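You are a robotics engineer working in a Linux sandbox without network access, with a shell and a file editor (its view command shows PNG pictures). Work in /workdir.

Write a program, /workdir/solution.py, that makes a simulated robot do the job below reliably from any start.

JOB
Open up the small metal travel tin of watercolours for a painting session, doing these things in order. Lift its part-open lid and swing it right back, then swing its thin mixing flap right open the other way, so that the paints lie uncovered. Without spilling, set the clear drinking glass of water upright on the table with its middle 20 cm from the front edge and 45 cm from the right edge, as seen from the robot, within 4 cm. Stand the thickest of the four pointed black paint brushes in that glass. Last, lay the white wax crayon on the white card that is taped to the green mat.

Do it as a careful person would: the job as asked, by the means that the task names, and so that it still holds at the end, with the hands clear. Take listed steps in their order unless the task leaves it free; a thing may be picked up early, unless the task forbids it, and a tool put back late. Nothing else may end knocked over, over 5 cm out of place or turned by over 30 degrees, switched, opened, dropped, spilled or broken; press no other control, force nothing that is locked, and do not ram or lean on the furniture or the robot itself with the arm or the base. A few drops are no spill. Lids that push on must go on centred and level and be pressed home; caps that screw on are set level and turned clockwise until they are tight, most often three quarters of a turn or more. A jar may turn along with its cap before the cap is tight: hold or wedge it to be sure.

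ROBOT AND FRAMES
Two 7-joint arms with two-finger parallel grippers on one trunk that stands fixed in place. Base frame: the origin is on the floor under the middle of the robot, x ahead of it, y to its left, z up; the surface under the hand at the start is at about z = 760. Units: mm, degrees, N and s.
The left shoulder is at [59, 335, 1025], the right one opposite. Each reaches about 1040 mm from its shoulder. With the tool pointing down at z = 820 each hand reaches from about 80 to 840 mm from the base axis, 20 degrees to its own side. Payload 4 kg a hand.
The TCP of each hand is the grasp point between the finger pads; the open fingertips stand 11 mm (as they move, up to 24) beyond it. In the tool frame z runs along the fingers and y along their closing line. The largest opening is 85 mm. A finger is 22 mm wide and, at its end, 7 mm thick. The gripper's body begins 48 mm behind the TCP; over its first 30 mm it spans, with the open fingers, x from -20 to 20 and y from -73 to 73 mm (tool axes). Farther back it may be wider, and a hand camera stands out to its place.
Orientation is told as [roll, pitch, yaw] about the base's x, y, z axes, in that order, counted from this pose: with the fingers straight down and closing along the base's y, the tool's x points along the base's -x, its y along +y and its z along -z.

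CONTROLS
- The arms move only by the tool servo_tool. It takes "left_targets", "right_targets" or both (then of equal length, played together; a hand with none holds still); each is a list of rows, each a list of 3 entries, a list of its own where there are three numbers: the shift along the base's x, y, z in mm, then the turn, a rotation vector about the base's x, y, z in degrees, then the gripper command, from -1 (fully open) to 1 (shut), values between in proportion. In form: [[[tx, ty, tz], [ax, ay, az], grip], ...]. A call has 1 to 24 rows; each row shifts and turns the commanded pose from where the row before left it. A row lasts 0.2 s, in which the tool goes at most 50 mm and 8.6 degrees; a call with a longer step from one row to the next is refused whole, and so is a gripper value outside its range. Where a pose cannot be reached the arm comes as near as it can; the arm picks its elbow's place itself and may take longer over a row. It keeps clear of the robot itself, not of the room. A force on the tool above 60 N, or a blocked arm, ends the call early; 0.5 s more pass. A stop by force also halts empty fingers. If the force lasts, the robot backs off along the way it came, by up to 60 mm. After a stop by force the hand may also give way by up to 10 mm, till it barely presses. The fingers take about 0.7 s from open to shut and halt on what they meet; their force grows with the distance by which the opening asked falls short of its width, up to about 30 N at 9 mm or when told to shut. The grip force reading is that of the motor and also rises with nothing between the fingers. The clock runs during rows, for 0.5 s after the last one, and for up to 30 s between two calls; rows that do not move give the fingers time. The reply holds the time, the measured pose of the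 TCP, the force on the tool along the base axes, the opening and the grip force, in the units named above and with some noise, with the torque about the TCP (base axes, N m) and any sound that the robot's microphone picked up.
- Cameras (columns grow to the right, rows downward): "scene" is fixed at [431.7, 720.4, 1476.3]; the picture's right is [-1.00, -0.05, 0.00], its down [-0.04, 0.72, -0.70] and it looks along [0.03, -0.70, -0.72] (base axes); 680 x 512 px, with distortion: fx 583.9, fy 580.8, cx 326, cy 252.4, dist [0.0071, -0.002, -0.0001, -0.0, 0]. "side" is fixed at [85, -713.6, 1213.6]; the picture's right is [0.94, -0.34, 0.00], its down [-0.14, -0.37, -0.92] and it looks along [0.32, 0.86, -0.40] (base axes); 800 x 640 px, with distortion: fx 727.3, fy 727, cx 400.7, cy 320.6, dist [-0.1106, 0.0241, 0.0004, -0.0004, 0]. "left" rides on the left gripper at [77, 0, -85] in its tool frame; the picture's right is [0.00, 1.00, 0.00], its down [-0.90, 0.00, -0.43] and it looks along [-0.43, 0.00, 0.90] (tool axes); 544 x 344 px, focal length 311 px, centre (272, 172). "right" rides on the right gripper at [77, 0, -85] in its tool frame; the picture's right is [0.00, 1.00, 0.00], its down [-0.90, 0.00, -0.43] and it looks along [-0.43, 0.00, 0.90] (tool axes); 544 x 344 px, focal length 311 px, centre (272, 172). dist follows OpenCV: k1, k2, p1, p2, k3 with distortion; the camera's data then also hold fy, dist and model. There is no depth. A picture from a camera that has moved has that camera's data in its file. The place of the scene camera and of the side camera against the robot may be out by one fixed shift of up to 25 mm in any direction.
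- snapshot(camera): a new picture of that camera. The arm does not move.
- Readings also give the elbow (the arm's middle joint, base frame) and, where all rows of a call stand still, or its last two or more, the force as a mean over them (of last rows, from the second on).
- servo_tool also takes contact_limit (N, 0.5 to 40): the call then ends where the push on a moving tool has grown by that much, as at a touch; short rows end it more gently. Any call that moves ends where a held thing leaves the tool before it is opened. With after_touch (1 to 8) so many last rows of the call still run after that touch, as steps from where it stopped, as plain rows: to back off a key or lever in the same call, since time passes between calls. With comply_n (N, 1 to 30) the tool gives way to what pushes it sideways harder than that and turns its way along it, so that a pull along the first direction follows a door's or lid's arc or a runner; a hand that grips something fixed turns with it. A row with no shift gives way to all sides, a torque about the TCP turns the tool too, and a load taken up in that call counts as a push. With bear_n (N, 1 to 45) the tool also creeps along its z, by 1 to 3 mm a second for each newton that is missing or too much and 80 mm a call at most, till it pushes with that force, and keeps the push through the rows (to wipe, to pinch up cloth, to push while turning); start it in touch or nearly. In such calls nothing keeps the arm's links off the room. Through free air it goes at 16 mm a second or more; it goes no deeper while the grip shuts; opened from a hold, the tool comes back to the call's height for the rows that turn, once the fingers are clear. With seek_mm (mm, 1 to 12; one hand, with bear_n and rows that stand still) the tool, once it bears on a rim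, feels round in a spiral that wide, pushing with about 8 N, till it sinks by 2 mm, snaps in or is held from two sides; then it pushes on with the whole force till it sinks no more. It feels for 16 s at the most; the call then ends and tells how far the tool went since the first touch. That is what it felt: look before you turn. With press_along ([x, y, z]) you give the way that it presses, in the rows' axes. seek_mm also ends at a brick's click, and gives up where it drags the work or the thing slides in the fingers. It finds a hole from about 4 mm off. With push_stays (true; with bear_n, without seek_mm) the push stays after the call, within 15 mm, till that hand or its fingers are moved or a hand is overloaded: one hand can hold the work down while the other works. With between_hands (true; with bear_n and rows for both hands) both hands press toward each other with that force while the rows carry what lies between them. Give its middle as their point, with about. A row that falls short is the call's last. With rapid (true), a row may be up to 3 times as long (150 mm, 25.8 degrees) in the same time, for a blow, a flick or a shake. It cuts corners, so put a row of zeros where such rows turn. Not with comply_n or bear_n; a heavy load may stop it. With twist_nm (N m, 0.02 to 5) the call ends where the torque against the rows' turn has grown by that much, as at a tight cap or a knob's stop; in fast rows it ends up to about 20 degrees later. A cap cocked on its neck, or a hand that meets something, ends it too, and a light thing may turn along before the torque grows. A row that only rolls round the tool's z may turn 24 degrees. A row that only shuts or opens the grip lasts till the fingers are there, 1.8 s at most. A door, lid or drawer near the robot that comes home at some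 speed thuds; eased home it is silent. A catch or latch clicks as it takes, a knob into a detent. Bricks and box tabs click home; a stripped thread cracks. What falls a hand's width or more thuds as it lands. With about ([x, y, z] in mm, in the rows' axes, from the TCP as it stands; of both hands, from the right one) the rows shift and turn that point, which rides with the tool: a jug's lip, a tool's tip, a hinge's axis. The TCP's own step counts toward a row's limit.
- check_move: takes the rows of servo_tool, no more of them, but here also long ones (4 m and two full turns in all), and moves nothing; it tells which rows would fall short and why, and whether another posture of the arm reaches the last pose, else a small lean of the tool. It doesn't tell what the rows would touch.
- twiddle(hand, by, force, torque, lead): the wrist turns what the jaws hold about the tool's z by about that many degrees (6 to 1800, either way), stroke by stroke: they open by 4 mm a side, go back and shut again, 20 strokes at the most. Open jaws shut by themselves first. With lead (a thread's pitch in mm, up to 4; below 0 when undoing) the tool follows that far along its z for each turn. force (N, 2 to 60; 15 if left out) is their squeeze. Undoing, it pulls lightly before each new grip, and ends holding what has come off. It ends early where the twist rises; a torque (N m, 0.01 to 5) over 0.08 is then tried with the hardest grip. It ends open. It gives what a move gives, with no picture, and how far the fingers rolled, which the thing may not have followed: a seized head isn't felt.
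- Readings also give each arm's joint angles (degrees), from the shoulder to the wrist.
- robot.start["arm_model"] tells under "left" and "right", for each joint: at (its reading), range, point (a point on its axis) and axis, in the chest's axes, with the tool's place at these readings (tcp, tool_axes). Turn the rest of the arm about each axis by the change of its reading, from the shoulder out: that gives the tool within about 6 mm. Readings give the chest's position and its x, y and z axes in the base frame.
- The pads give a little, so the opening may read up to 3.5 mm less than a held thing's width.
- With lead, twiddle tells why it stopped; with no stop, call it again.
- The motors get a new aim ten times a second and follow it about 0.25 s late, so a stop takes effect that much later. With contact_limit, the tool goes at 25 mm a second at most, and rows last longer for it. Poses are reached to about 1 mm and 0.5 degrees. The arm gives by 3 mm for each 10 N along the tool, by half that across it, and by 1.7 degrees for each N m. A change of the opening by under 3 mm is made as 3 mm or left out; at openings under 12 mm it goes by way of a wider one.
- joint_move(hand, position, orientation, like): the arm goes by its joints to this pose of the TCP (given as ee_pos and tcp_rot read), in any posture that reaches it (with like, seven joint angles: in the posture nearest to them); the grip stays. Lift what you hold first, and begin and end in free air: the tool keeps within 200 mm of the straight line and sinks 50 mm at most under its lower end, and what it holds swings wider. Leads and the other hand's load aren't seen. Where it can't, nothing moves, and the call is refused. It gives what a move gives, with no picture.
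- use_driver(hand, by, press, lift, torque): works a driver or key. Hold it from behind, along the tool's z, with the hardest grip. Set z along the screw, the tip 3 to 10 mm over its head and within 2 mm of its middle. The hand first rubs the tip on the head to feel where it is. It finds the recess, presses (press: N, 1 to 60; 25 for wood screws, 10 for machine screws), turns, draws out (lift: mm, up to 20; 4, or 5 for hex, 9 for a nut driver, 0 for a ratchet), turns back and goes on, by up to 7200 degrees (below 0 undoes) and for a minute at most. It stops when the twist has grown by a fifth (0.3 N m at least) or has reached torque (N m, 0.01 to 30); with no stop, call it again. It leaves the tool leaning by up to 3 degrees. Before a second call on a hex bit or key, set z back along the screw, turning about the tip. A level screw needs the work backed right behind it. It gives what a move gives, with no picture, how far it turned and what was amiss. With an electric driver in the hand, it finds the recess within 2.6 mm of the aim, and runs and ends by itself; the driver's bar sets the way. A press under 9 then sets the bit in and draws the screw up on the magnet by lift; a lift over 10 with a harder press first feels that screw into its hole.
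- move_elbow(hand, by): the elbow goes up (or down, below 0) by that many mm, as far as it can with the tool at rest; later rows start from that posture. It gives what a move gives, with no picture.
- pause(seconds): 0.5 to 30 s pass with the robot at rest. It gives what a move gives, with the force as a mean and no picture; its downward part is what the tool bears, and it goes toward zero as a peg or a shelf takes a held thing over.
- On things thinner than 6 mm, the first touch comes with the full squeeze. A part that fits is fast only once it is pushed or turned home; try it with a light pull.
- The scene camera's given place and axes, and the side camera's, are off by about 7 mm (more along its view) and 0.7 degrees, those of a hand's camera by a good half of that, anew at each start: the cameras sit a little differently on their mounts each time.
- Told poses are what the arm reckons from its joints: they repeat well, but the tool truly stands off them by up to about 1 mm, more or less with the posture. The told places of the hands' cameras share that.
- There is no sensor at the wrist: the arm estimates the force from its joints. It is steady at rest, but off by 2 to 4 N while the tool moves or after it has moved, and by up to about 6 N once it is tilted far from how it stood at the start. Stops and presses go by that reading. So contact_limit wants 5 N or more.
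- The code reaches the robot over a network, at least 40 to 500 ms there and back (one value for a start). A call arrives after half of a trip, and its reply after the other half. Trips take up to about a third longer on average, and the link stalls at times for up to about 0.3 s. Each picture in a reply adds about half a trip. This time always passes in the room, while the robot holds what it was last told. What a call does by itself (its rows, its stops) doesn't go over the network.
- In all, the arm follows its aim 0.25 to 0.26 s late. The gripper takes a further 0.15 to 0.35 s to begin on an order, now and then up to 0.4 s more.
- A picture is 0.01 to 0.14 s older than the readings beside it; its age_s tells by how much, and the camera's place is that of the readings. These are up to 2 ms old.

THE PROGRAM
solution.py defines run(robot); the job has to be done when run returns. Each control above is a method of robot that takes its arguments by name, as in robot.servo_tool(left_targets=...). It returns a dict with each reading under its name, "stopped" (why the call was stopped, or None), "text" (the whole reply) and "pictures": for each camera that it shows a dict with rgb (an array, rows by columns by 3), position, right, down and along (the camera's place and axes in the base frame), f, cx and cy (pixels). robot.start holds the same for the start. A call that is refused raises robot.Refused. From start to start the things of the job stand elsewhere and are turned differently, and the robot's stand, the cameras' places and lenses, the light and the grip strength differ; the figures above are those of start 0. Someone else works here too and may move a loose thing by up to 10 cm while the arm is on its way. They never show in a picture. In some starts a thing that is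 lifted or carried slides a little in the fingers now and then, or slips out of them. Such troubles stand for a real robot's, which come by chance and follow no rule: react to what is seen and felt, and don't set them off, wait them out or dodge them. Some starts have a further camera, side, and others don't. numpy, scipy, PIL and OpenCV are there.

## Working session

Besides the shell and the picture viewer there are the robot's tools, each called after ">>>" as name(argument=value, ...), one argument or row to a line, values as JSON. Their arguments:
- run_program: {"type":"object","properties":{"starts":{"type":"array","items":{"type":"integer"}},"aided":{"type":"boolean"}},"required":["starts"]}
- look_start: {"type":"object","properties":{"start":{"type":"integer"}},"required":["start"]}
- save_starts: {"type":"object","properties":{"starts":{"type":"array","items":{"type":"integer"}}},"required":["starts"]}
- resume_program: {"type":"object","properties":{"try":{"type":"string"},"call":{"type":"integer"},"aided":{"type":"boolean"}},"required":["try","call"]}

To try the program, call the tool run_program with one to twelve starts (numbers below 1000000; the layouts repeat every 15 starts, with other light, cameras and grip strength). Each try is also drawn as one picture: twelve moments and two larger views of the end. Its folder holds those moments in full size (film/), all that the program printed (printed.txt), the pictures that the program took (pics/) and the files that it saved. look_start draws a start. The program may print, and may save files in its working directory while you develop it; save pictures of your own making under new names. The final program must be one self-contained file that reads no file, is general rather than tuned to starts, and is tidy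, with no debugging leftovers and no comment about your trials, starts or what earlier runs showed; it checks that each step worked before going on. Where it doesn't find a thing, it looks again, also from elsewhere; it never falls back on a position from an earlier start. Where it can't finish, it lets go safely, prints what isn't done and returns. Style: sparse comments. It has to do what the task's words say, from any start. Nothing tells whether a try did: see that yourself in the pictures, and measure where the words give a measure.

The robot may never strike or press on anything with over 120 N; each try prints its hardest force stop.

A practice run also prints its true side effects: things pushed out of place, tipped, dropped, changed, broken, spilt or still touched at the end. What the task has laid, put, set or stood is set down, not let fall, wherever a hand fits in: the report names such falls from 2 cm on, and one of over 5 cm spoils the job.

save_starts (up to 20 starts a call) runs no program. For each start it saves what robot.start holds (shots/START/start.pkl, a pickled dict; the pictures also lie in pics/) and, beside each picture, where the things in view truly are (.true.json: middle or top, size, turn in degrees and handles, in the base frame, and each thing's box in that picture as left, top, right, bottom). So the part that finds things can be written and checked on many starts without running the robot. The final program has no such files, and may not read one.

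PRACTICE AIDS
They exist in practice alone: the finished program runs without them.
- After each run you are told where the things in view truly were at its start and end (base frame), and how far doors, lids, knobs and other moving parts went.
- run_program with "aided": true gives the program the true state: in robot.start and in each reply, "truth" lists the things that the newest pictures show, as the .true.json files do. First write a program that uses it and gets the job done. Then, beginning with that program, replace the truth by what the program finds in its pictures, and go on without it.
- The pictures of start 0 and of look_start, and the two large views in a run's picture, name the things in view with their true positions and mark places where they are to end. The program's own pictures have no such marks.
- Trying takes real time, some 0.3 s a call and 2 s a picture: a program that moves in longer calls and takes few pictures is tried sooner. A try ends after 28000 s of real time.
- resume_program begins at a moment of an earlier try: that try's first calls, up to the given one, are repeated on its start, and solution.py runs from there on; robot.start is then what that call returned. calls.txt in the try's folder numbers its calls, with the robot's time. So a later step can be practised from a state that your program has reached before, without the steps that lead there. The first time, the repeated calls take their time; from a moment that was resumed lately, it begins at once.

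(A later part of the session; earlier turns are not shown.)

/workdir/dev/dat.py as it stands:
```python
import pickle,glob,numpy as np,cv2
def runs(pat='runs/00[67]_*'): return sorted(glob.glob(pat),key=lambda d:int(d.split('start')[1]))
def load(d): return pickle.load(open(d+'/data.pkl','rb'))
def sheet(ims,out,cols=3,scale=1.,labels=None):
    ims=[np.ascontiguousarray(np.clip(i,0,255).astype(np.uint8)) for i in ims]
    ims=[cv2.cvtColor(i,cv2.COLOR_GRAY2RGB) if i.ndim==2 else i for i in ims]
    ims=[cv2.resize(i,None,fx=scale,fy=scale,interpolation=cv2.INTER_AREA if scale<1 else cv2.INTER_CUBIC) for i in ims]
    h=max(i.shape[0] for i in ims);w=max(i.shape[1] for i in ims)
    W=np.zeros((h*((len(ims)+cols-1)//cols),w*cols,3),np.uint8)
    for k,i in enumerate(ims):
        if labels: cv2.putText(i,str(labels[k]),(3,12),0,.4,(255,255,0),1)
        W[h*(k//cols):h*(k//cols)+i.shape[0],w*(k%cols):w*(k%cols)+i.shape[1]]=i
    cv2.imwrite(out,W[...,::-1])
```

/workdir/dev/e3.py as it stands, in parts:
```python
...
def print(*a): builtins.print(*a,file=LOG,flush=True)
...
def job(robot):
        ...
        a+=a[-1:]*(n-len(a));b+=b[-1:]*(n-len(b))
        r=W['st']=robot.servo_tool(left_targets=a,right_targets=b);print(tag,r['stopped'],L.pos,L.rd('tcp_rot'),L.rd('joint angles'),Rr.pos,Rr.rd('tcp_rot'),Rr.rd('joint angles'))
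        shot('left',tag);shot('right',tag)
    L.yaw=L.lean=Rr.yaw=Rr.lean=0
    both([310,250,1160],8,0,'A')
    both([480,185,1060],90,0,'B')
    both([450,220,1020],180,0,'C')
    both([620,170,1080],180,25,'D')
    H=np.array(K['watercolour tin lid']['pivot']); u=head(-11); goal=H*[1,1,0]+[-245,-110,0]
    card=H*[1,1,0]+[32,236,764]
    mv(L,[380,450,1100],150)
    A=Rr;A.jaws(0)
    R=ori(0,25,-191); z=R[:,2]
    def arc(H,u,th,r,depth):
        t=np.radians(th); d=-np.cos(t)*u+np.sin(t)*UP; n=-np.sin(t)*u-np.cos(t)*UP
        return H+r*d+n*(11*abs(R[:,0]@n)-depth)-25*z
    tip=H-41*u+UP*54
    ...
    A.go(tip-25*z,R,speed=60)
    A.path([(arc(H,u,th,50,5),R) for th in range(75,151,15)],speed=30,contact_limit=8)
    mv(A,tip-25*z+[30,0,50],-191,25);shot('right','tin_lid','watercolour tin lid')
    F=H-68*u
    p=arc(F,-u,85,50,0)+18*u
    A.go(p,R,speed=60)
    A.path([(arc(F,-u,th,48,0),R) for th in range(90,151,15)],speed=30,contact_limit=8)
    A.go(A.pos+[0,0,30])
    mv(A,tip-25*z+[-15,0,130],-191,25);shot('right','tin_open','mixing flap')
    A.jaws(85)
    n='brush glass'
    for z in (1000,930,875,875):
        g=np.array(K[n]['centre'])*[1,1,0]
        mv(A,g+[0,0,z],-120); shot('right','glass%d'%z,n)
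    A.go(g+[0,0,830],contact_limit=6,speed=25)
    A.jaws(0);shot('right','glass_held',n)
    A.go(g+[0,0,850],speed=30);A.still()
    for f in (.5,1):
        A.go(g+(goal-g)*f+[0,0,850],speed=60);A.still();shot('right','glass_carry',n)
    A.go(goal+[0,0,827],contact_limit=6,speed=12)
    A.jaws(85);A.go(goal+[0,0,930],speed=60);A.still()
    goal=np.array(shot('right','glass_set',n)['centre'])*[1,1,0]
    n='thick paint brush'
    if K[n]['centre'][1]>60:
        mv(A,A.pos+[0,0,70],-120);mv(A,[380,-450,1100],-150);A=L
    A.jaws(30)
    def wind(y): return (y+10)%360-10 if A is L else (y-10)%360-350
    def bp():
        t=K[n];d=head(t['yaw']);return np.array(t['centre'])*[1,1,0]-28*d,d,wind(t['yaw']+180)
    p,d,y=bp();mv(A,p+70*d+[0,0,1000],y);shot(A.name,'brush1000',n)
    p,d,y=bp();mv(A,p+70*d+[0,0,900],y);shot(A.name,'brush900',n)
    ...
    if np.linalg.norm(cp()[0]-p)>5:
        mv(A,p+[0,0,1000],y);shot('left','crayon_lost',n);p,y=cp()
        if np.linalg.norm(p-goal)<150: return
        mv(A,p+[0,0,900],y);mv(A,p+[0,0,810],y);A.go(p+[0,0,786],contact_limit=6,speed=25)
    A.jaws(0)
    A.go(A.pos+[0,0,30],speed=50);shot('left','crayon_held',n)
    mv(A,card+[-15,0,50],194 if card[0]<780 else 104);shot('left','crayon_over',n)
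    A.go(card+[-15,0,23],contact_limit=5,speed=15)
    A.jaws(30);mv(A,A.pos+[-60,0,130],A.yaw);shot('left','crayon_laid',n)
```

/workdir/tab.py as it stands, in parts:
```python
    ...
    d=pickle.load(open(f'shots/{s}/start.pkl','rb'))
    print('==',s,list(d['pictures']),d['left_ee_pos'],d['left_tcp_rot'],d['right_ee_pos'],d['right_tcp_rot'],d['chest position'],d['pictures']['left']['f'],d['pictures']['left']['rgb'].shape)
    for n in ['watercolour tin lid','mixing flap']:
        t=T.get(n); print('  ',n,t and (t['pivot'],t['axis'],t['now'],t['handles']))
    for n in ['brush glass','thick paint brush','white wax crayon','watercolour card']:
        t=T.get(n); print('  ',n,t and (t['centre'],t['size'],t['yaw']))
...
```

View /workdir/v/a.png

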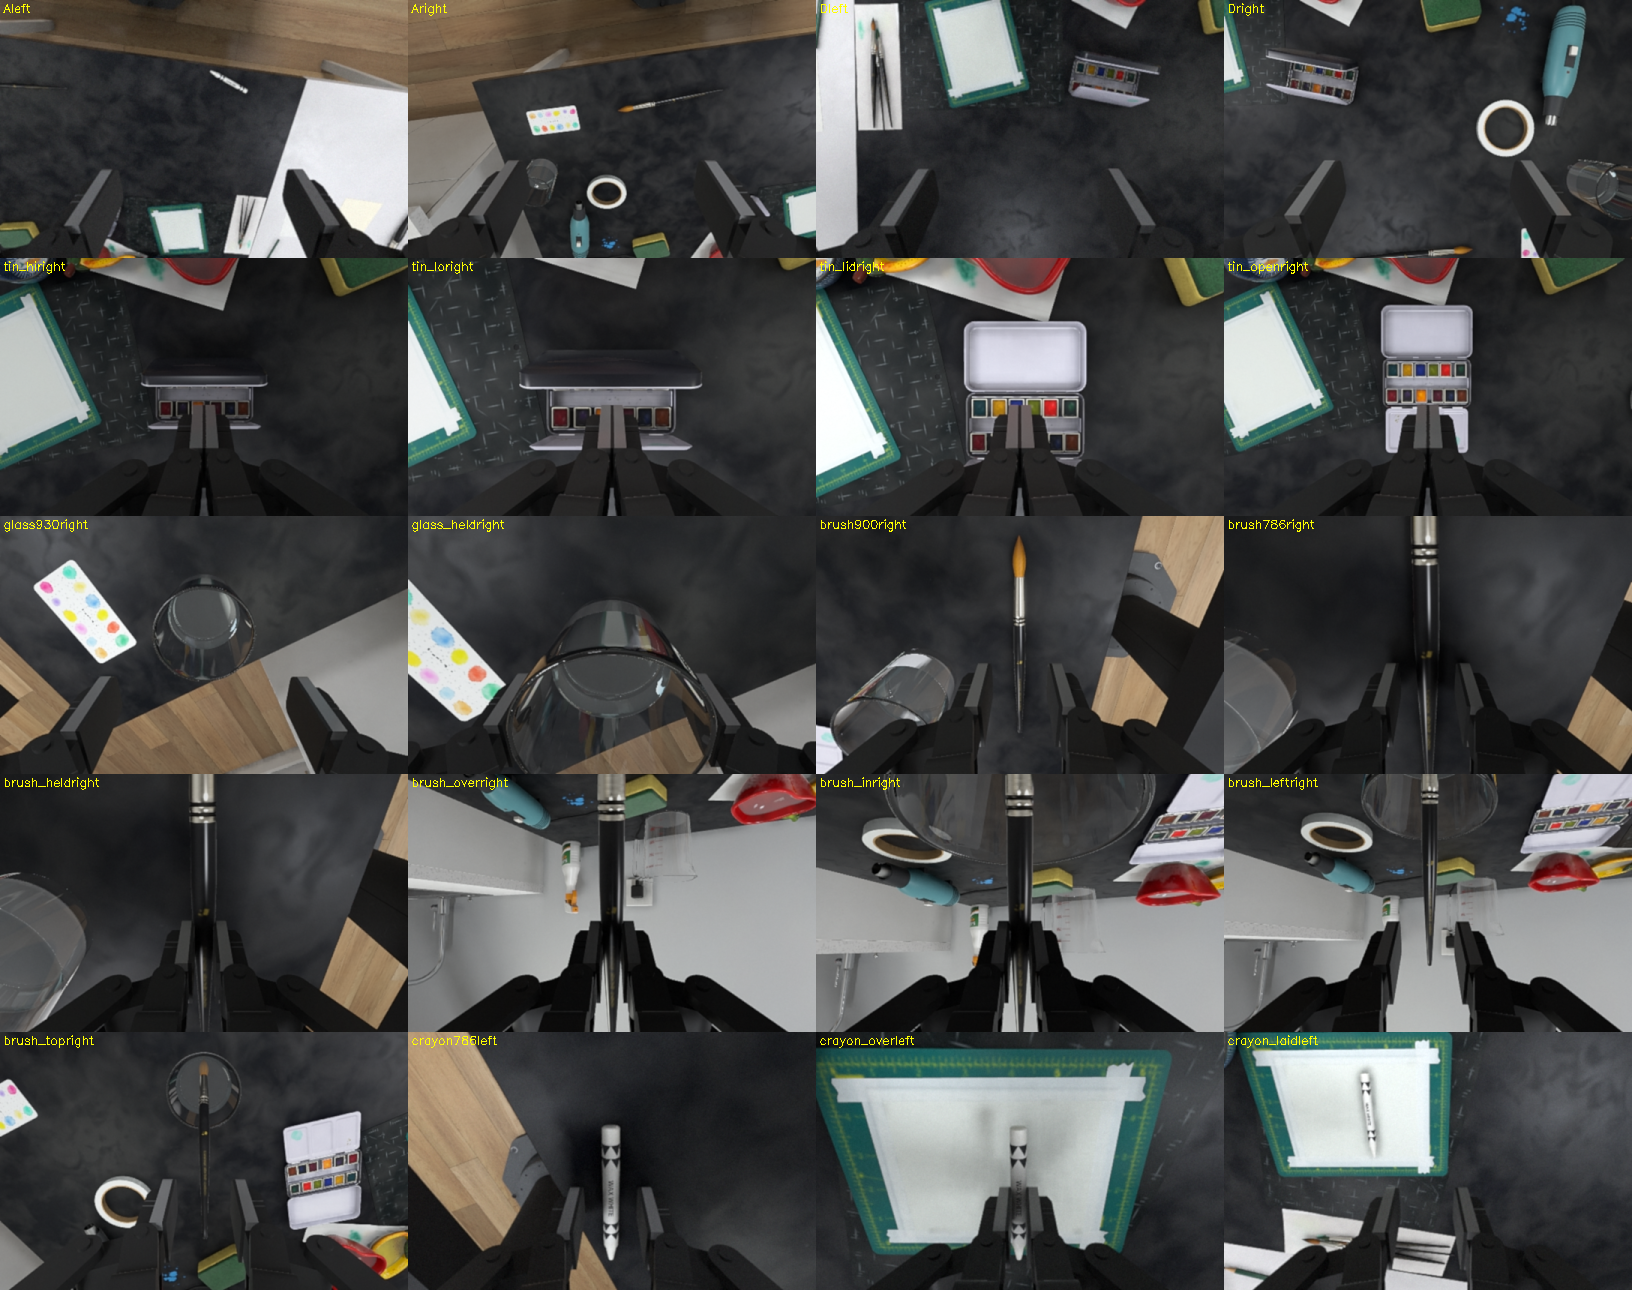

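```bash
cd /workdir; mkdir -p src; cat > src/00_head.py <<'E'
"""Set up a watercolour session: open the tin, place the glass, stand the brush in it, lay the crayon on the card."""
from collections import namedtuple
from itertools import combinations, product

import cv2
import numpy as np
from scipy.optimize import least_squares, minimize
from scipy.spatial.transform import Rotation

UP = np.array([0.0, 0.0, 1.0])
FLAT = np.array([1.0, 1.0, 0.0])
FINGERS_DOWN = np.diag([-1.0, 1.0, -1.0])
TABLE = 760.0


def turn(vector):
    return Rotation.from_rotvec(vector, degrees=True).as_matrix()


def turn_between(first, second):
    return Rotation.from_matrix(second @ first.T).as_rotvec(degrees=True)


def tool_axes(yaw, pitch=0.0, roll=0.0):
    return Rotation.from_euler("xyz", [roll, pitch, yaw], degrees=True).as_matrix() @ FINGERS_DOWN


def heading(yaw):
    return np.array([np.cos(np.radians(yaw)), np.sin(np.radians(yaw)), 0.0])


def bearing(vector):
    return float(np.degrees(np.arctan2(vector[1], vector[0])))


def wrap(angle):
    return (angle + 180.0) % 360.0 - 180.0


def above(point, height):
    return np.array([point[0], point[1], TABLE + height])


def apart(first, second):
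    return float(np.hypot(first[0] - second[0], first[1] - second[1]))


def finger_reach(opening):
    """How far the fingertips stand beyond the TCP."""
    return float(np.sqrt(57.1 ** 2 - (opening / 2 - 4.9) ** 2) - 32.0)


def lattice(*ranges):
    return np.stack(np.meshgrid(*ranges, indexing="ij"), -1).astype(float)


class Pose(namedtuple("Pose", "x y yaw")):
    """A place on the table; local coordinates are along, across and height."""

    @property
    def centre(self):
        return above(self, 0.0)

    @property
    def axes(self):
        return np.array([heading(self.yaw), heading(self.yaw + 90.0), UP])

    def world(self, local):
        return self.centre + np.asarray(local, float) @ self.axes

    def local(self, points):
        return (np.asarray(points, float) - self.centre) @ self.axes.T
E
cat > src/10_view.py <<'E'


# ---------------------------------------------------------------- pictures

def blur(image, sigma):
    return cv2.GaussianBlur(image, (0, 0), sigma)


def disc(radius):
    return cv2.getStructuringElement(cv2.MORPH_ELLIPSE, (2 * radius + 1, 2 * radius + 1))


class Grid:
    """A raster over the table: rows run along x, columns along y."""

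    def __init__(self, low, high, step):
        self.low, self.step = np.array(low[:2], float), step
        self.points = lattice(np.arange(low[0], high[0], step), np.arange(low[1], high[1], step), [TABLE])[:, :, 0]

    @classmethod
    def around(cls, centre, radius, step):
        return cls(np.subtract(centre[:2], radius), np.add(centre[:2], radius), step)

    @classmethod
    def workspace(cls, step):
        return cls((130, -720), (980, 720), step)

    def read(self, image, points):
        index = np.rint((np.asarray(points)[..., :2] - self.low) / self.step).astype(int)
        index = np.clip(index, 0, np.array(image.shape[:2]) - 1)
        return image[index[..., 0], index[..., 1]]


class View:
    """A hand camera's picture; mount corrects the camera's told place (shift and turn in its own axes)."""

    def __init__(self, picture, position, axes, opening, mount=None):
        self.rgb = np.asarray(picture["rgb"], np.float32)
        self.focal = picture["f"]
        self.middle = np.array([picture["cx"], picture["cy"]]) - 0.5
        self.told = np.array(picture["position"], float), np.column_stack(
            [picture["right"], picture["down"], picture["along"]])
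        self.tool = position, axes, opening
        self.remount(mount)

    def placed(self, mount):
        position, axes = self.told
        return position + axes @ mount[:3], axes @ turn(mount[3:])

    def remount(self, mount):
        self.position, self.axes = self.placed(np.zeros(6) if mount is None else mount)
        position, axes, opening = self.tool
        gap, tip = opening / 2, finger_reach(opening)
        hidden = np.zeros(self.rgb.shape[:2], np.uint8)
        parts = [(11, [(gap, tip), (gap + 8, tip), (gap + 15, tip - 18), (gap + 16, tip - 40), (gap, tip - 40)]),
                 (19, [(gap + 1, tip - 37), (gap + 18, tip - 36), (gap + 30, tip - 41), (gap + 44, tip - 62),
                       (gap / 2, tip - 70)])]
        for side, (width, outline) in product((-1, 1), parts):
            corners = np.array([(x, side * y, z) for x in (-width, width) for y, z in outline])
            pixels = self.project(position + corners @ axes.T)
            cv2.fillConvexPoly(hidden, cv2.convexHull(pixels.astype(np.int32)), 1)
        self.free = 1 - cv2.dilate(hidden, disc(24 if mount is None else 5))
        self.free[[0, -1], :] = self.free[:, [0, -1]] = 0

    def project(self, points):
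        local = (np.asarray(points, float) - self.position) @ self.axes
        return self.middle + self.focal * local[..., :2] / np.maximum(local[..., 2:], 1.0)

    def on_table(self, pixels, mount):
        position, axes = self.placed(mount)
        rays = np.column_stack([(pixels - self.middle) / self.focal, np.ones(len(pixels))]) @ axes.T
        return (position + rays * (TABLE - position[2]) / rays[:, 2:])[:, :2]

    def sample(self, points, detail=0.0):
        """Colours at these points, smoothed to about detail mm, and which of them are in sight."""
        points = np.asarray(points, float)
        pixels = np.clip(self.project(points), -9, 9999).astype(np.float32)
        flat = pixels.reshape(len(pixels), -1, 2)
        sigma = 0.4 * detail * self.focal / max(self.position[2] - points[..., 2].mean(), 60.0)
        image = blur(self.rgb, sigma) if sigma > 0.5 else self.rgb
        colours = cv2.remap(image, flat, None, cv2.INTER_LINEAR, borderMode=cv2.BORDER_REPLICATE)
        seen = cv2.remap(self.free, flat, None, cv2.INTER_NEAREST)
        return colours.reshape(points.shape), seen.reshape(points.shape[:-1]) > 0


def table_matches(views, search):
    """Pixel pairs at which two views show the same patch of the table."""
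    grid, half = Grid.workspace(1.5), 14
    textures, usable = [], []
    for view in views:
        colours, seen = view.sample(grid.points, grid.step)
        shade = np.log(colours.mean(-1) + 15.0)
        textures.append(blur(shade, 1.0) - blur(shade, 6.0))
        usable.append(cv2.erode(seen.astype(np.uint8), np.ones((2 * half + 5,) * 2, np.uint8)) > 0)
    wide = half + search
    spots = list(product(*(range(wide, size - wide, 20) for size in grid.points.shape[:2])))
    matches = []
    for a, b in combinations(range(len(views)), 2):
        pairs = []
        for i, j in spots:
            if not (usable[a][i, j] and usable[b][i, j]):
                continue
            score = cv2.matchTemplate(textures[b][i - wide:i + wide + 1, j - wide:j + wide + 1],
                                      textures[a][i - half:i + half + 1, j - half:j + half + 1],
                                      cv2.TM_CCOEFF_NORMED)
            r, c = np.unravel_index(score.argmax(), score.shape)
            if score[r, c] < 0.65 or not (0 < r < 2 * search and 0 < c < 2 * search):
                continue
            slope = np.array([score[r + 1, c] - score[r - 1, c], score[r, c + 1] - score[r, c - 1]]) / 2
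            mixed = (score[r + 1, c + 1] + score[r - 1, c - 1] - score[r + 1, c - 1] - score[r - 1, c + 1]) / 4
            bend = np.array([[score[r + 1, c] + score[r - 1, c] - 2 * score[r, c], mixed],
                             [mixed, score[r, c + 1] + score[r, c - 1] - 2 * score[r, c]]])
            if np.linalg.eigvalsh(bend).max() > -0.025:
                continue
            shift = (np.array([r, c]) - search - np.linalg.solve(bend, slope)) * grid.step
            pairs.append((grid.points[i, j], grid.points[i, j] + [*shift, 0.0]))
        if len(pairs) >= 5:
            pairs = np.array(pairs)
            matches.append((a, b, views[a].project(pairs[:, 0]), views[b].project(pairs[:, 1])))
    return matches


def calibrate(views, cameras):
    """Find how both hand cameras sit on their mounts, so that all views agree on the table's pattern."""
    mounts = np.zeros((2, 6))
    spread = np.tile([4.0, 4.0, 4.0, 0.5, 0.5, 0.5], 2)

    def misfit(flat, matches):
        trial = flat.reshape(2, 6)
        gaps = [views[a].on_table(first, trial[cameras[a]]) - views[b].on_table(second, trial[cameras[b]])
                for a, b, first, second in matches]
        return np.concatenate([gap.ravel() for gap in gaps] + [flat / spread])

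    for search, scales in ((18, (5.0, 1.5)), (4, (0.7,))):
        matches = table_matches(views, search)
        for scale in scales:
            fit = least_squares(misfit, mounts.ravel(), loss="cauchy", f_scale=scale, x_scale=spread,
                                args=(matches,))
            mounts = fit.x.reshape(2, 6)
        for view, camera in zip(views, cameras):
            view.remount(mounts[camera])
    return mounts, int(np.sum(np.abs(fit.fun) < 1.5)) // 2
E
cat >> dev/dat.py <<'E'
def lib(parts='0*,1*,2*'):
    import types
    m=types.ModuleType('m')
    for p in parts.split(','):
        for f in sorted(glob.glob('/workdir/src/'+p+'.py')): exec(compile(open(f).read(),f,'exec'),m.__dict__)
    return m
def view(m,d,mount=None):
    h=d['cam'];r=d['st'][h+'_tcp_rot']
    return m.View(d['pic'],np.array(d['st'][h+'_ee_pos']),m.tool_axes(r[2],r[1],r[0]),d['st'][h+'_opening'],None if mount is None else mount[int(h=='right')])
def mounts(r): return np.load(r+'/mount.npy')
np.set_printoptions(suppress=True,precision=2,linewidth=200)
E
cat > dev/t_cal.py <<'E'
from dat import *
import time
m=lib()
for r in runs():
    D=[d for d in load(r) if d['tag'] in 'ABCD'];t=time.time()
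    V=[view(m,d) for d in D]
    M,n=m.calibrate(V,[int(d['cam']=='right') for d in D])
    np.save(r+'/mount.npy',M)
    mt=m.table_matches(V,4);cam=[int(d['cam']=='right') for d in D]
    e=np.concatenate([V[a].on_table(p,M[cam[a]])-V[b].on_table(q,M[cam[b]]) for a,b,p,q in mt])
    print(r,M.ravel(),n,len(e),np.median(np.abs(e)).round(2),round(time.time()-t,1))
E
python3 dev/t_cal.py
```

```text
runs/007_start1 [-1.46 -0.55  8.68 -0.17 -0.22  0.13  3.2   1.28  1.39  0.06 -0.23 -0.22] 789 838 0.39 2.6
runs/006_start3 [-3.2  -3.83  6.82 -0.15  0.11 -0.24 -2.93 -0.4   1.11 -0.1   0.13  0.04] 848 951 0.5 2.5
runs/007_start4 [ 0.87  1.09 -2.35  0.01 -0.04  0.25 -0.69  5.19 -0.28  0.12  0.14  0.08] 791 858 0.43 2.4
runs/007_start5 [  2.04  -0.96  -7.     0.23  -0.35  -0.13  -1.6    1.16 -13.     0.19   0.14  -0.26] 755 805 0.45 2.4
runs/007_start6 [-3.23 -4.42 -1.77  0.26  0.14 -0.04  0.7  -0.31 -3.7  -0.13  0.23 -0.4 ] 712 800 0.54 2.5
runs/007_start8 [-0.18 -0.37  4.1   0.4  -0.07 -0.39 -2.27  4.26 -0.86 -0.07 -0.02 -0.17] 733 773 0.39 2.6
runs/007_start9 [ 0.42  3.21 -5.11  0.11  0.07  0.08  2.22  0.1  -7.63  0.59 -0.03  0.13] 710 812 0.53 2.5
runs/007_start10 [-3.68 -1.05  0.    0.16 -0.03 -0.58  1.    0.55  5.71  0.27 -0.24 -0.11] 903 970 0.37 2.3
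runs/007_start12 [ 0.23  0.7  -6.13  0.22  0.66  0.24  0.06  2.21 -9.45 -0.04  0.2   0.05] 762 830 0.44 2.4
runs/007_start13 [ 0.08 -4.17 -3.49  0.04  0.36  0.18  1.69  1.35  6.24 -0.    0.06  0.17] 670 769 0.48 2.4
runs/007_start14 [ 2.27 -6.18 -4.2  -0.05 -0.06 -0.7   0.89 -0.94  6.31 -0.21  0.02 -0.13] 904 985 0.38 2.5
```

```bash
cd /workdir; cat > dev/t_ov.py <<'E'
from dat import *
m=lib();ims=[]
for r in [runs()[i] for i in (0,3,6,8)]:
    M=mounts(r);D={d['tag']:d for d in load(r)}
    for t in ('glass875','crayon810','tin_lid'):
        d=D[t];v=view(m,d,M);im=np.clip(255*(v.rgb/255)**.6,0,255).astype(np.uint8)
        cs,_=cv2.findContours(v.free,cv2.RETR_LIST,cv2.CHAIN_APPROX_NONE);cv2.drawContours(im,cs,-1,(0,255,0),1)
        p,R,w=v.tool
        P=[p+R@[11,s*w/2,m.finger_reach(w)] for s in(-1,1)]
        g=d['truth']['brush glass']['centre'];P+=[m.above(g,92)+39*m.heading(a) for a in range(0,360,15)]
        c=d['truth']['white wax crayon'];P+=[c['centre']+s*m.heading(c['yaw']) for s in(-44,0,44)]
        for q in v.project(P):
            if abs(q).max()<999: cv2.circle(im,tuple(np.rint(q).astype(int)),1,(255,0,0),-1)
        ims.append(im)
sheet(ims,'v/a.png',3,.9)
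E
python3 dev/t_ov.py
```

```text
(no output)
```

View /workdir/v/a.png

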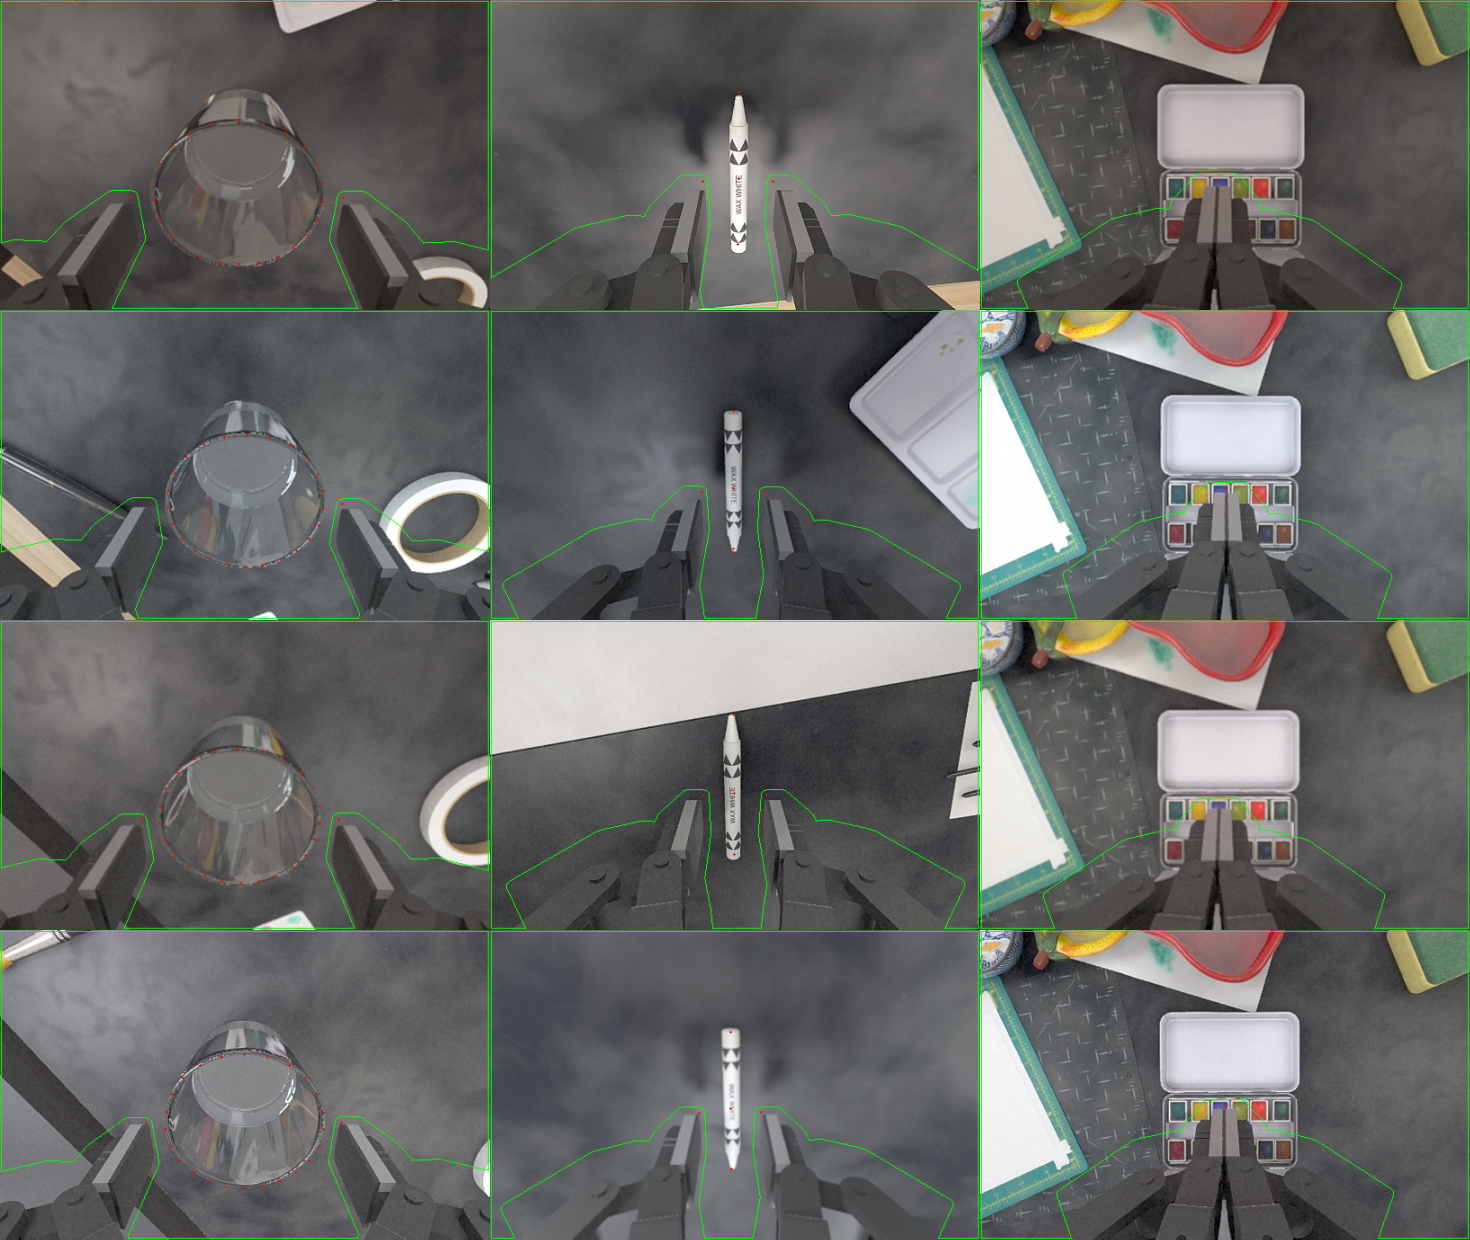

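```bash
cd /workdir; cat > dev/t_cal2.py <<'E'
from dat import *
from scipy.optimize import least_squares
m=lib()
def ont(v,px,p):
    pos,ax=v.placed(p[:6]);n=(px-v.middle)/(v.focal*(1+p[6]/100));n=n*(1+p[7]/100*(n**2).sum(1,keepdims=True))
    r=np.c_[n,np.ones(len(n))]@ax.T
    return (pos+r*(760-pos[2])/r[:,2:])[:,:2]
for r in runs()[:9]:
    M=mounts(r);print(r)
    for tags,sf in (('A B C D',1e-3),('A B C D',2),('A B C D glass930 glass_set brush900 brush810 crayon900 crayon810 tin_lid',1e-3),('A B C D glass930 glass_set brush900 brush810 crayon900 crayon810 tin_lid',2)):
        D=[d for d in load(r) if d['tag'] in tags.split()];V=[view(m,d,M) for d in D];cam=[int(d['cam']=='right') for d in D]
        mt=m.table_matches(V,4);sp=np.tile([4,4,6,.5,.5,.5,sf,sf],2)
        def f(x):
            X=x.reshape(2,8);return np.concatenate([(ont(V[a],p,X[cam[a]])-ont(V[b],q,X[cam[b]])).ravel() for a,b,p,q in mt]+[x/sp])
        s=least_squares(f,np.c_[M,np.zeros((2,2))].ravel(),loss='cauchy',f_scale=.7,x_scale=sp)
        print('  ',s.x,np.median(abs(s.fun)).round(2))
E
python3 dev/t_cal2.py
```

```text
runs/007_start1
   [-1.45 -0.53  8.68 -0.17 -0.22  0.13 -0.    0.    3.2   1.27  1.39  0.06 -0.23 -0.22 -0.    0.  ] 0.39
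   [-1.91 -0.14 10.6  -0.12 -0.17  0.14 -0.38  0.17  3.54  2.26  4.65  0.19 -0.28 -0.21 -0.82  0.01] 0.37
   [-1.31 -0.82  8.97 -0.2  -0.24  0.12 -0.    0.    2.62  1.01  1.79  0.04 -0.17 -0.18 -0.    0.  ] 0.42
   [-1.73 -0.69 10.16 -0.18 -0.19  0.13 -0.19  0.25  2.92  1.52  3.87  0.11 -0.21 -0.17 -0.49  0.2 ] 0.38
runs/006_start3
   [-3.2  -3.81  6.81 -0.15  0.11 -0.24  0.   -0.   -2.9  -0.42  1.11 -0.1   0.13  0.04 -0.    0.  ] 0.49
   [-2.69 -3.94  5.63 -0.16  0.04 -0.23  0.15 -0.32 -2.42  0.98  6.43  0.09  0.05  0.06 -1.28  0.18] 0.46
   [-3.73 -4.01  6.9  -0.18  0.16 -0.24 -0.   -0.   -2.21 -0.28  0.86 -0.09  0.06  0.04 -0.    0.  ] 0.54
   [-3.8  -3.95  7.45 -0.17  0.17 -0.24 -0.15 -0.04 -1.92  0.39  3.86  0.    0.02  0.05 -0.74  0.24] 0.52
runs/007_start4
   [ 0.9   1.09 -2.36  0.01 -0.04  0.25 -0.   -0.   -0.69  5.19 -0.27  0.12  0.14  0.08 -0.   -0.  ] 0.43
   [ 0.66  1.76  0.27  0.11 -0.    0.23 -0.69 -0.19 -0.63  5.8   1.19  0.21  0.13  0.09 -0.45 -0.2 ] 0.4
   [ 0.79  0.47 -2.19 -0.05 -0.04  0.26 -0.    0.   -0.54  5.18  0.04  0.12  0.13  0.06 -0.    0.  ] 0.44
   [ 0.77  1.12 -0.04  0.04 -0.02  0.24 -0.58 -0.15 -0.45  5.35  0.65  0.14  0.12  0.06 -0.16  0.03] 0.42
runs/007_start5
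   [  2.09  -0.94  -7.     0.23  -0.36  -0.13  -0.    -0.    -1.58   1.17 -12.99   0.19   0.14  -0.26  -0.    -0.  ] 0.45
   [  2.37  -0.35  -6.06   0.31  -0.38  -0.14  -0.41  -0.48  -1.32   2.04 -10.11   0.3    0.1   -0.26  -0.72  -0.14] 0.42
   [  2.16  -0.93  -6.87   0.23  -0.37  -0.12  -0.    -0.    -1.24   1.24 -13.02   0.19   0.1   -0.28  -0.     0.  ] 0.45
   [  2.49  -0.4   -6.39   0.3   -0.4   -0.13  -0.37  -0.56  -1.19   1.36 -12.19   0.21   0.1   -0.29  -0.2   -0.08] 0.44
runs/007_start6
   [-3.22 -4.48 -1.76  0.25  0.14 -0.04  0.   -0.    0.67 -0.31 -3.71 -0.14  0.23 -0.39 -0.   -0.  ] 0.54
   [-2.97 -5.58 -5.36  0.11  0.09 -0.03  0.83 -0.11  0.2   0.58 -3.22 -0.02  0.27 -0.37 -0.49 -0.84] 0.53
   [-2.98 -4.07 -1.61  0.28  0.12 -0.03  0.   -0.    1.01 -0.83 -3.93 -0.19  0.2  -0.42  0.   -0.  ] 0.55
   [-2.57 -5.05 -5.5   0.15  0.05 -0.02  0.86 -0.19  0.81 -0.73 -4.3  -0.17  0.23 -0.42 -0.09 -0.51] 0.54
runs/007_start8
   [-0.06 -0.31  4.17  0.41 -0.08 -0.39  0.    0.   -2.29  4.29 -0.89 -0.06 -0.01 -0.17 -0.    0.  ] 0.39
   [-0.22 -0.53  4.16  0.38 -0.07 -0.37  0.1   0.19 -2.14  4.84  0.6   0.01 -0.04 -0.17 -0.43 -0.1 ] 0.4
   [-0.07 -0.74  4.38  0.36 -0.09 -0.38  0.    0.   -2.58  3.99 -0.81 -0.09  0.02 -0.16 -0.   -0.  ] 0.41
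   [-0.12 -0.92  4.06  0.34 -0.08 -0.37  0.19  0.27 -2.57  4.13 -0.51 -0.08  0.01 -0.16 -0.1  -0.05] 0.42
runs/007_start9
   [ 0.43  3.21 -5.1   0.11  0.07  0.09 -0.    0.    2.24  0.1  -7.61  0.59 -0.03  0.12 -0.   -0.  ] 0.53
   [ 0.3   3.68 -3.42  0.17  0.09  0.09 -0.39 -0.04  2.16  0.73 -6.66  0.67 -0.03  0.13 -0.4  -0.45] 0.52
   [ 0.15  2.84 -4.79  0.07  0.09  0.08 -0.    0.    2.28 -0.03 -7.69  0.58 -0.03  0.15 -0.   -0.  ] 0.51
   [-0.02  2.68 -4.02  0.05  0.11  0.1   0.02  0.34  2.19  0.29 -7.06  0.62 -0.03  0.15 -0.3  -0.35] 0.51
runs/007_start10
   [-3.69 -1.05 -0.01  0.16 -0.03 -0.58 -0.    0.    0.99  0.58  5.7   0.28 -0.24 -0.11 -0.   -0.  ] 0.37
   [-3.79 -1.19  0.59  0.14 -0.02 -0.56 -0.04  0.1   0.94  1.53  7.88  0.4  -0.25 -0.1  -0.74 -0.44] 0.36
   [-3.39 -1.55  0.29  0.1  -0.07 -0.56 -0.    0.    1.29  0.55  5.72  0.27 -0.27 -0.12 -0.   -0.  ] 0.39
   [-3.59 -1.67  0.43  0.08 -0.05 -0.55  0.11  0.24  1.31  1.25  7.92  0.37 -0.29 -0.12 -0.69 -0.2 ] 0.37
runs/007_start12
   [ 0.26  0.72 -6.12  0.22  0.66  0.24  0.    0.    0.07  2.21 -9.45 -0.04  0.2   0.04  0.   -0.  ] 0.44
   [  0.31   0.31  -7.32   0.17   0.65   0.24   0.3    0.01  -0.67   2.07 -12.28  -0.06   0.29   0.06   0.38  -0.79] 0.44
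   [ 0.38  0.89 -5.85  0.23  0.65  0.27  0.    0.    0.37  2.49 -9.97 -0.01  0.17  0.01  0.   -0.  ] 0.47
   [  0.36   0.77  -6.32   0.22   0.65   0.27   0.13   0.04   0.01   2.33 -11.46  -0.03   0.21   0.02   0.21  -0.5 ] 0.46
```

```bash
cd /workdir; cat > dev/t_tpl.py <<'E'
from dat import *
m=lib()
def avg(tag,posef,ra,rb,h,step):
    S=0;N=0
    for r in runs():
        d=[d for d in load(r) if d['tag']==tag][-1];v=view(m,d,mounts(r))
        P=posef(d['truth']).world(m.lattice(np.arange(*ra,step),np.arange(*rb,step),[h])[:,:,0])
        c,s=v.sample(P);s=s*1.+.001;S=S+c*s[...,None];N=N+s[...,None]
    return S/N
def ticks(im,ra,rb,step):
    im=np.ascontiguousarray(np.clip(im,0,255).astype(np.uint8))
    for a in range(-200,200,10):
        if ra[0]<=a<ra[1]: i=int((a-ra[0])/step);im[i,:6]=(0,255,0);cv2.putText(im,str(a),(7,i+3),0,.3,(0,255,0))
        if rb[0]<=a<rb[1]: i=int((a-rb[0])/step);im[:6,i]=(0,255,0);cv2.putText(im,str(a),(i-8,15),0,.3,(0,255,0))
    return im
ob=lambda n:lambda T:m.Pose(*T[n]['centre'][:2],T[n]['yaw'])
tin=lambda T:m.Pose(*(np.array(T['watercolour tin lid']['pivot'])-34*m.heading(-11))[:2],-11)
A=avg('tin_open',tin,(-105,115),(-70,70),10,.3);B=avg('brush900',ob('thick paint brush'),(-120,120),(-20,20),6,.3);C=avg('crayon900',ob('white wax crayon'),(-55,55),(-12,12),6,.15)
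G=avg('glass875',lambda T:m.Pose(*T['brush glass']['centre'][:2],0),(-50,50),(-50,50),91,.3)
K=avg('crayon_laid',ob('watercolour card'),(-90,90),(-110,110),4,.6)
ims=[ticks(A,(-105,115),(-70,70),.3),ticks(B,(-120,120),(-20,20),.3),ticks(C,(-55,55),(-12,12),.15),ticks(G*2,(-50,50),(-50,50),.3),ticks(K,(-90,90),(-110,110),.6)]
W=np.zeros((800,1150,3),np.uint8);x=0
for i in ims[:4]: W[:i.shape[0],x:x+i.shape[1]]=i;x0=x;x+=i.shape[1]
W[400:700,x0:x0+367]=ims[4]
cv2.imwrite('v/a.png',W[...,::-1])
for a in (-18,18):
    print(a,[(b,A[int((a+105)/.3),int((b+70)/.3)].astype(int).tolist()) for b in ((-48,-32,-15,7,27,48) if a<0 else (-46,-26,-10,8,26,46))])
print([(a,B[int((a+120)/.3),62:72].mean(0).astype(int).tolist()) for a in range(10,115,8)])
print([(a,int(C[int((a+55)/.15),60:100].mean())) for a in range(-46,46,2)])
E
python3 dev/t_tpl.py
```

```text
-18 [(-48, [104, 53, 37]), (-32, [46, 50, 73]), (-15, [85, 44, 54]), (7, [233, 143, 7]), (27, [59, 48, 71]), (48, [120, 38, 46])]
18 [(-46, [42, 68, 56]), (-26, [215, 41, 39]), (-10, [96, 103, 30]), (8, [38, 50, 121]), (26, [183, 129, 19]), (46, [34, 60, 65])]
[(10, [54, 54, 55]), (18, [54, 55, 56]), (26, [58, 58, 59]), (34, [90, 88, 82]), (42, [162, 159, 150]), (50, [164, 162, 153]), (58, [161, 159, 151]), (66, [160, 158, 151]), (74, [159, 157, 149]), (82, [192, 133, 48]), (90, [189, 132, 51]), (98, [166, 114, 50]), (106, [120, 81, 41]), (114, [43, 44, 45])]
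[(-46, 101), (-44, 190), (-42, 207), (-40, 207), (-38, 170), (-36, 141), (-34, 160), (-32, 182), (-30, 144), (-28, 136), (-26, 179), (-24, 204), (-22, 209), (-20, 208), (-18, 190), (-16, 182), (-14, 180), (-12, 189), (-10, 193), (-8, 190), (-6, 186), (-4, 179), (-2, 182), (0, 186), (2, 181), (4, 187), (6, 202), (8, 211), (10, 183), (12, 142), (14, 148), (16, 191), (18, 158), (20, 136), (22, 168), (24, 202), (26, 211), (28, 210), (30, 201), (32, 193), (34, 184), (36, 173), (38, 158), (40, 143), (42, 126), (44, 56)]
```

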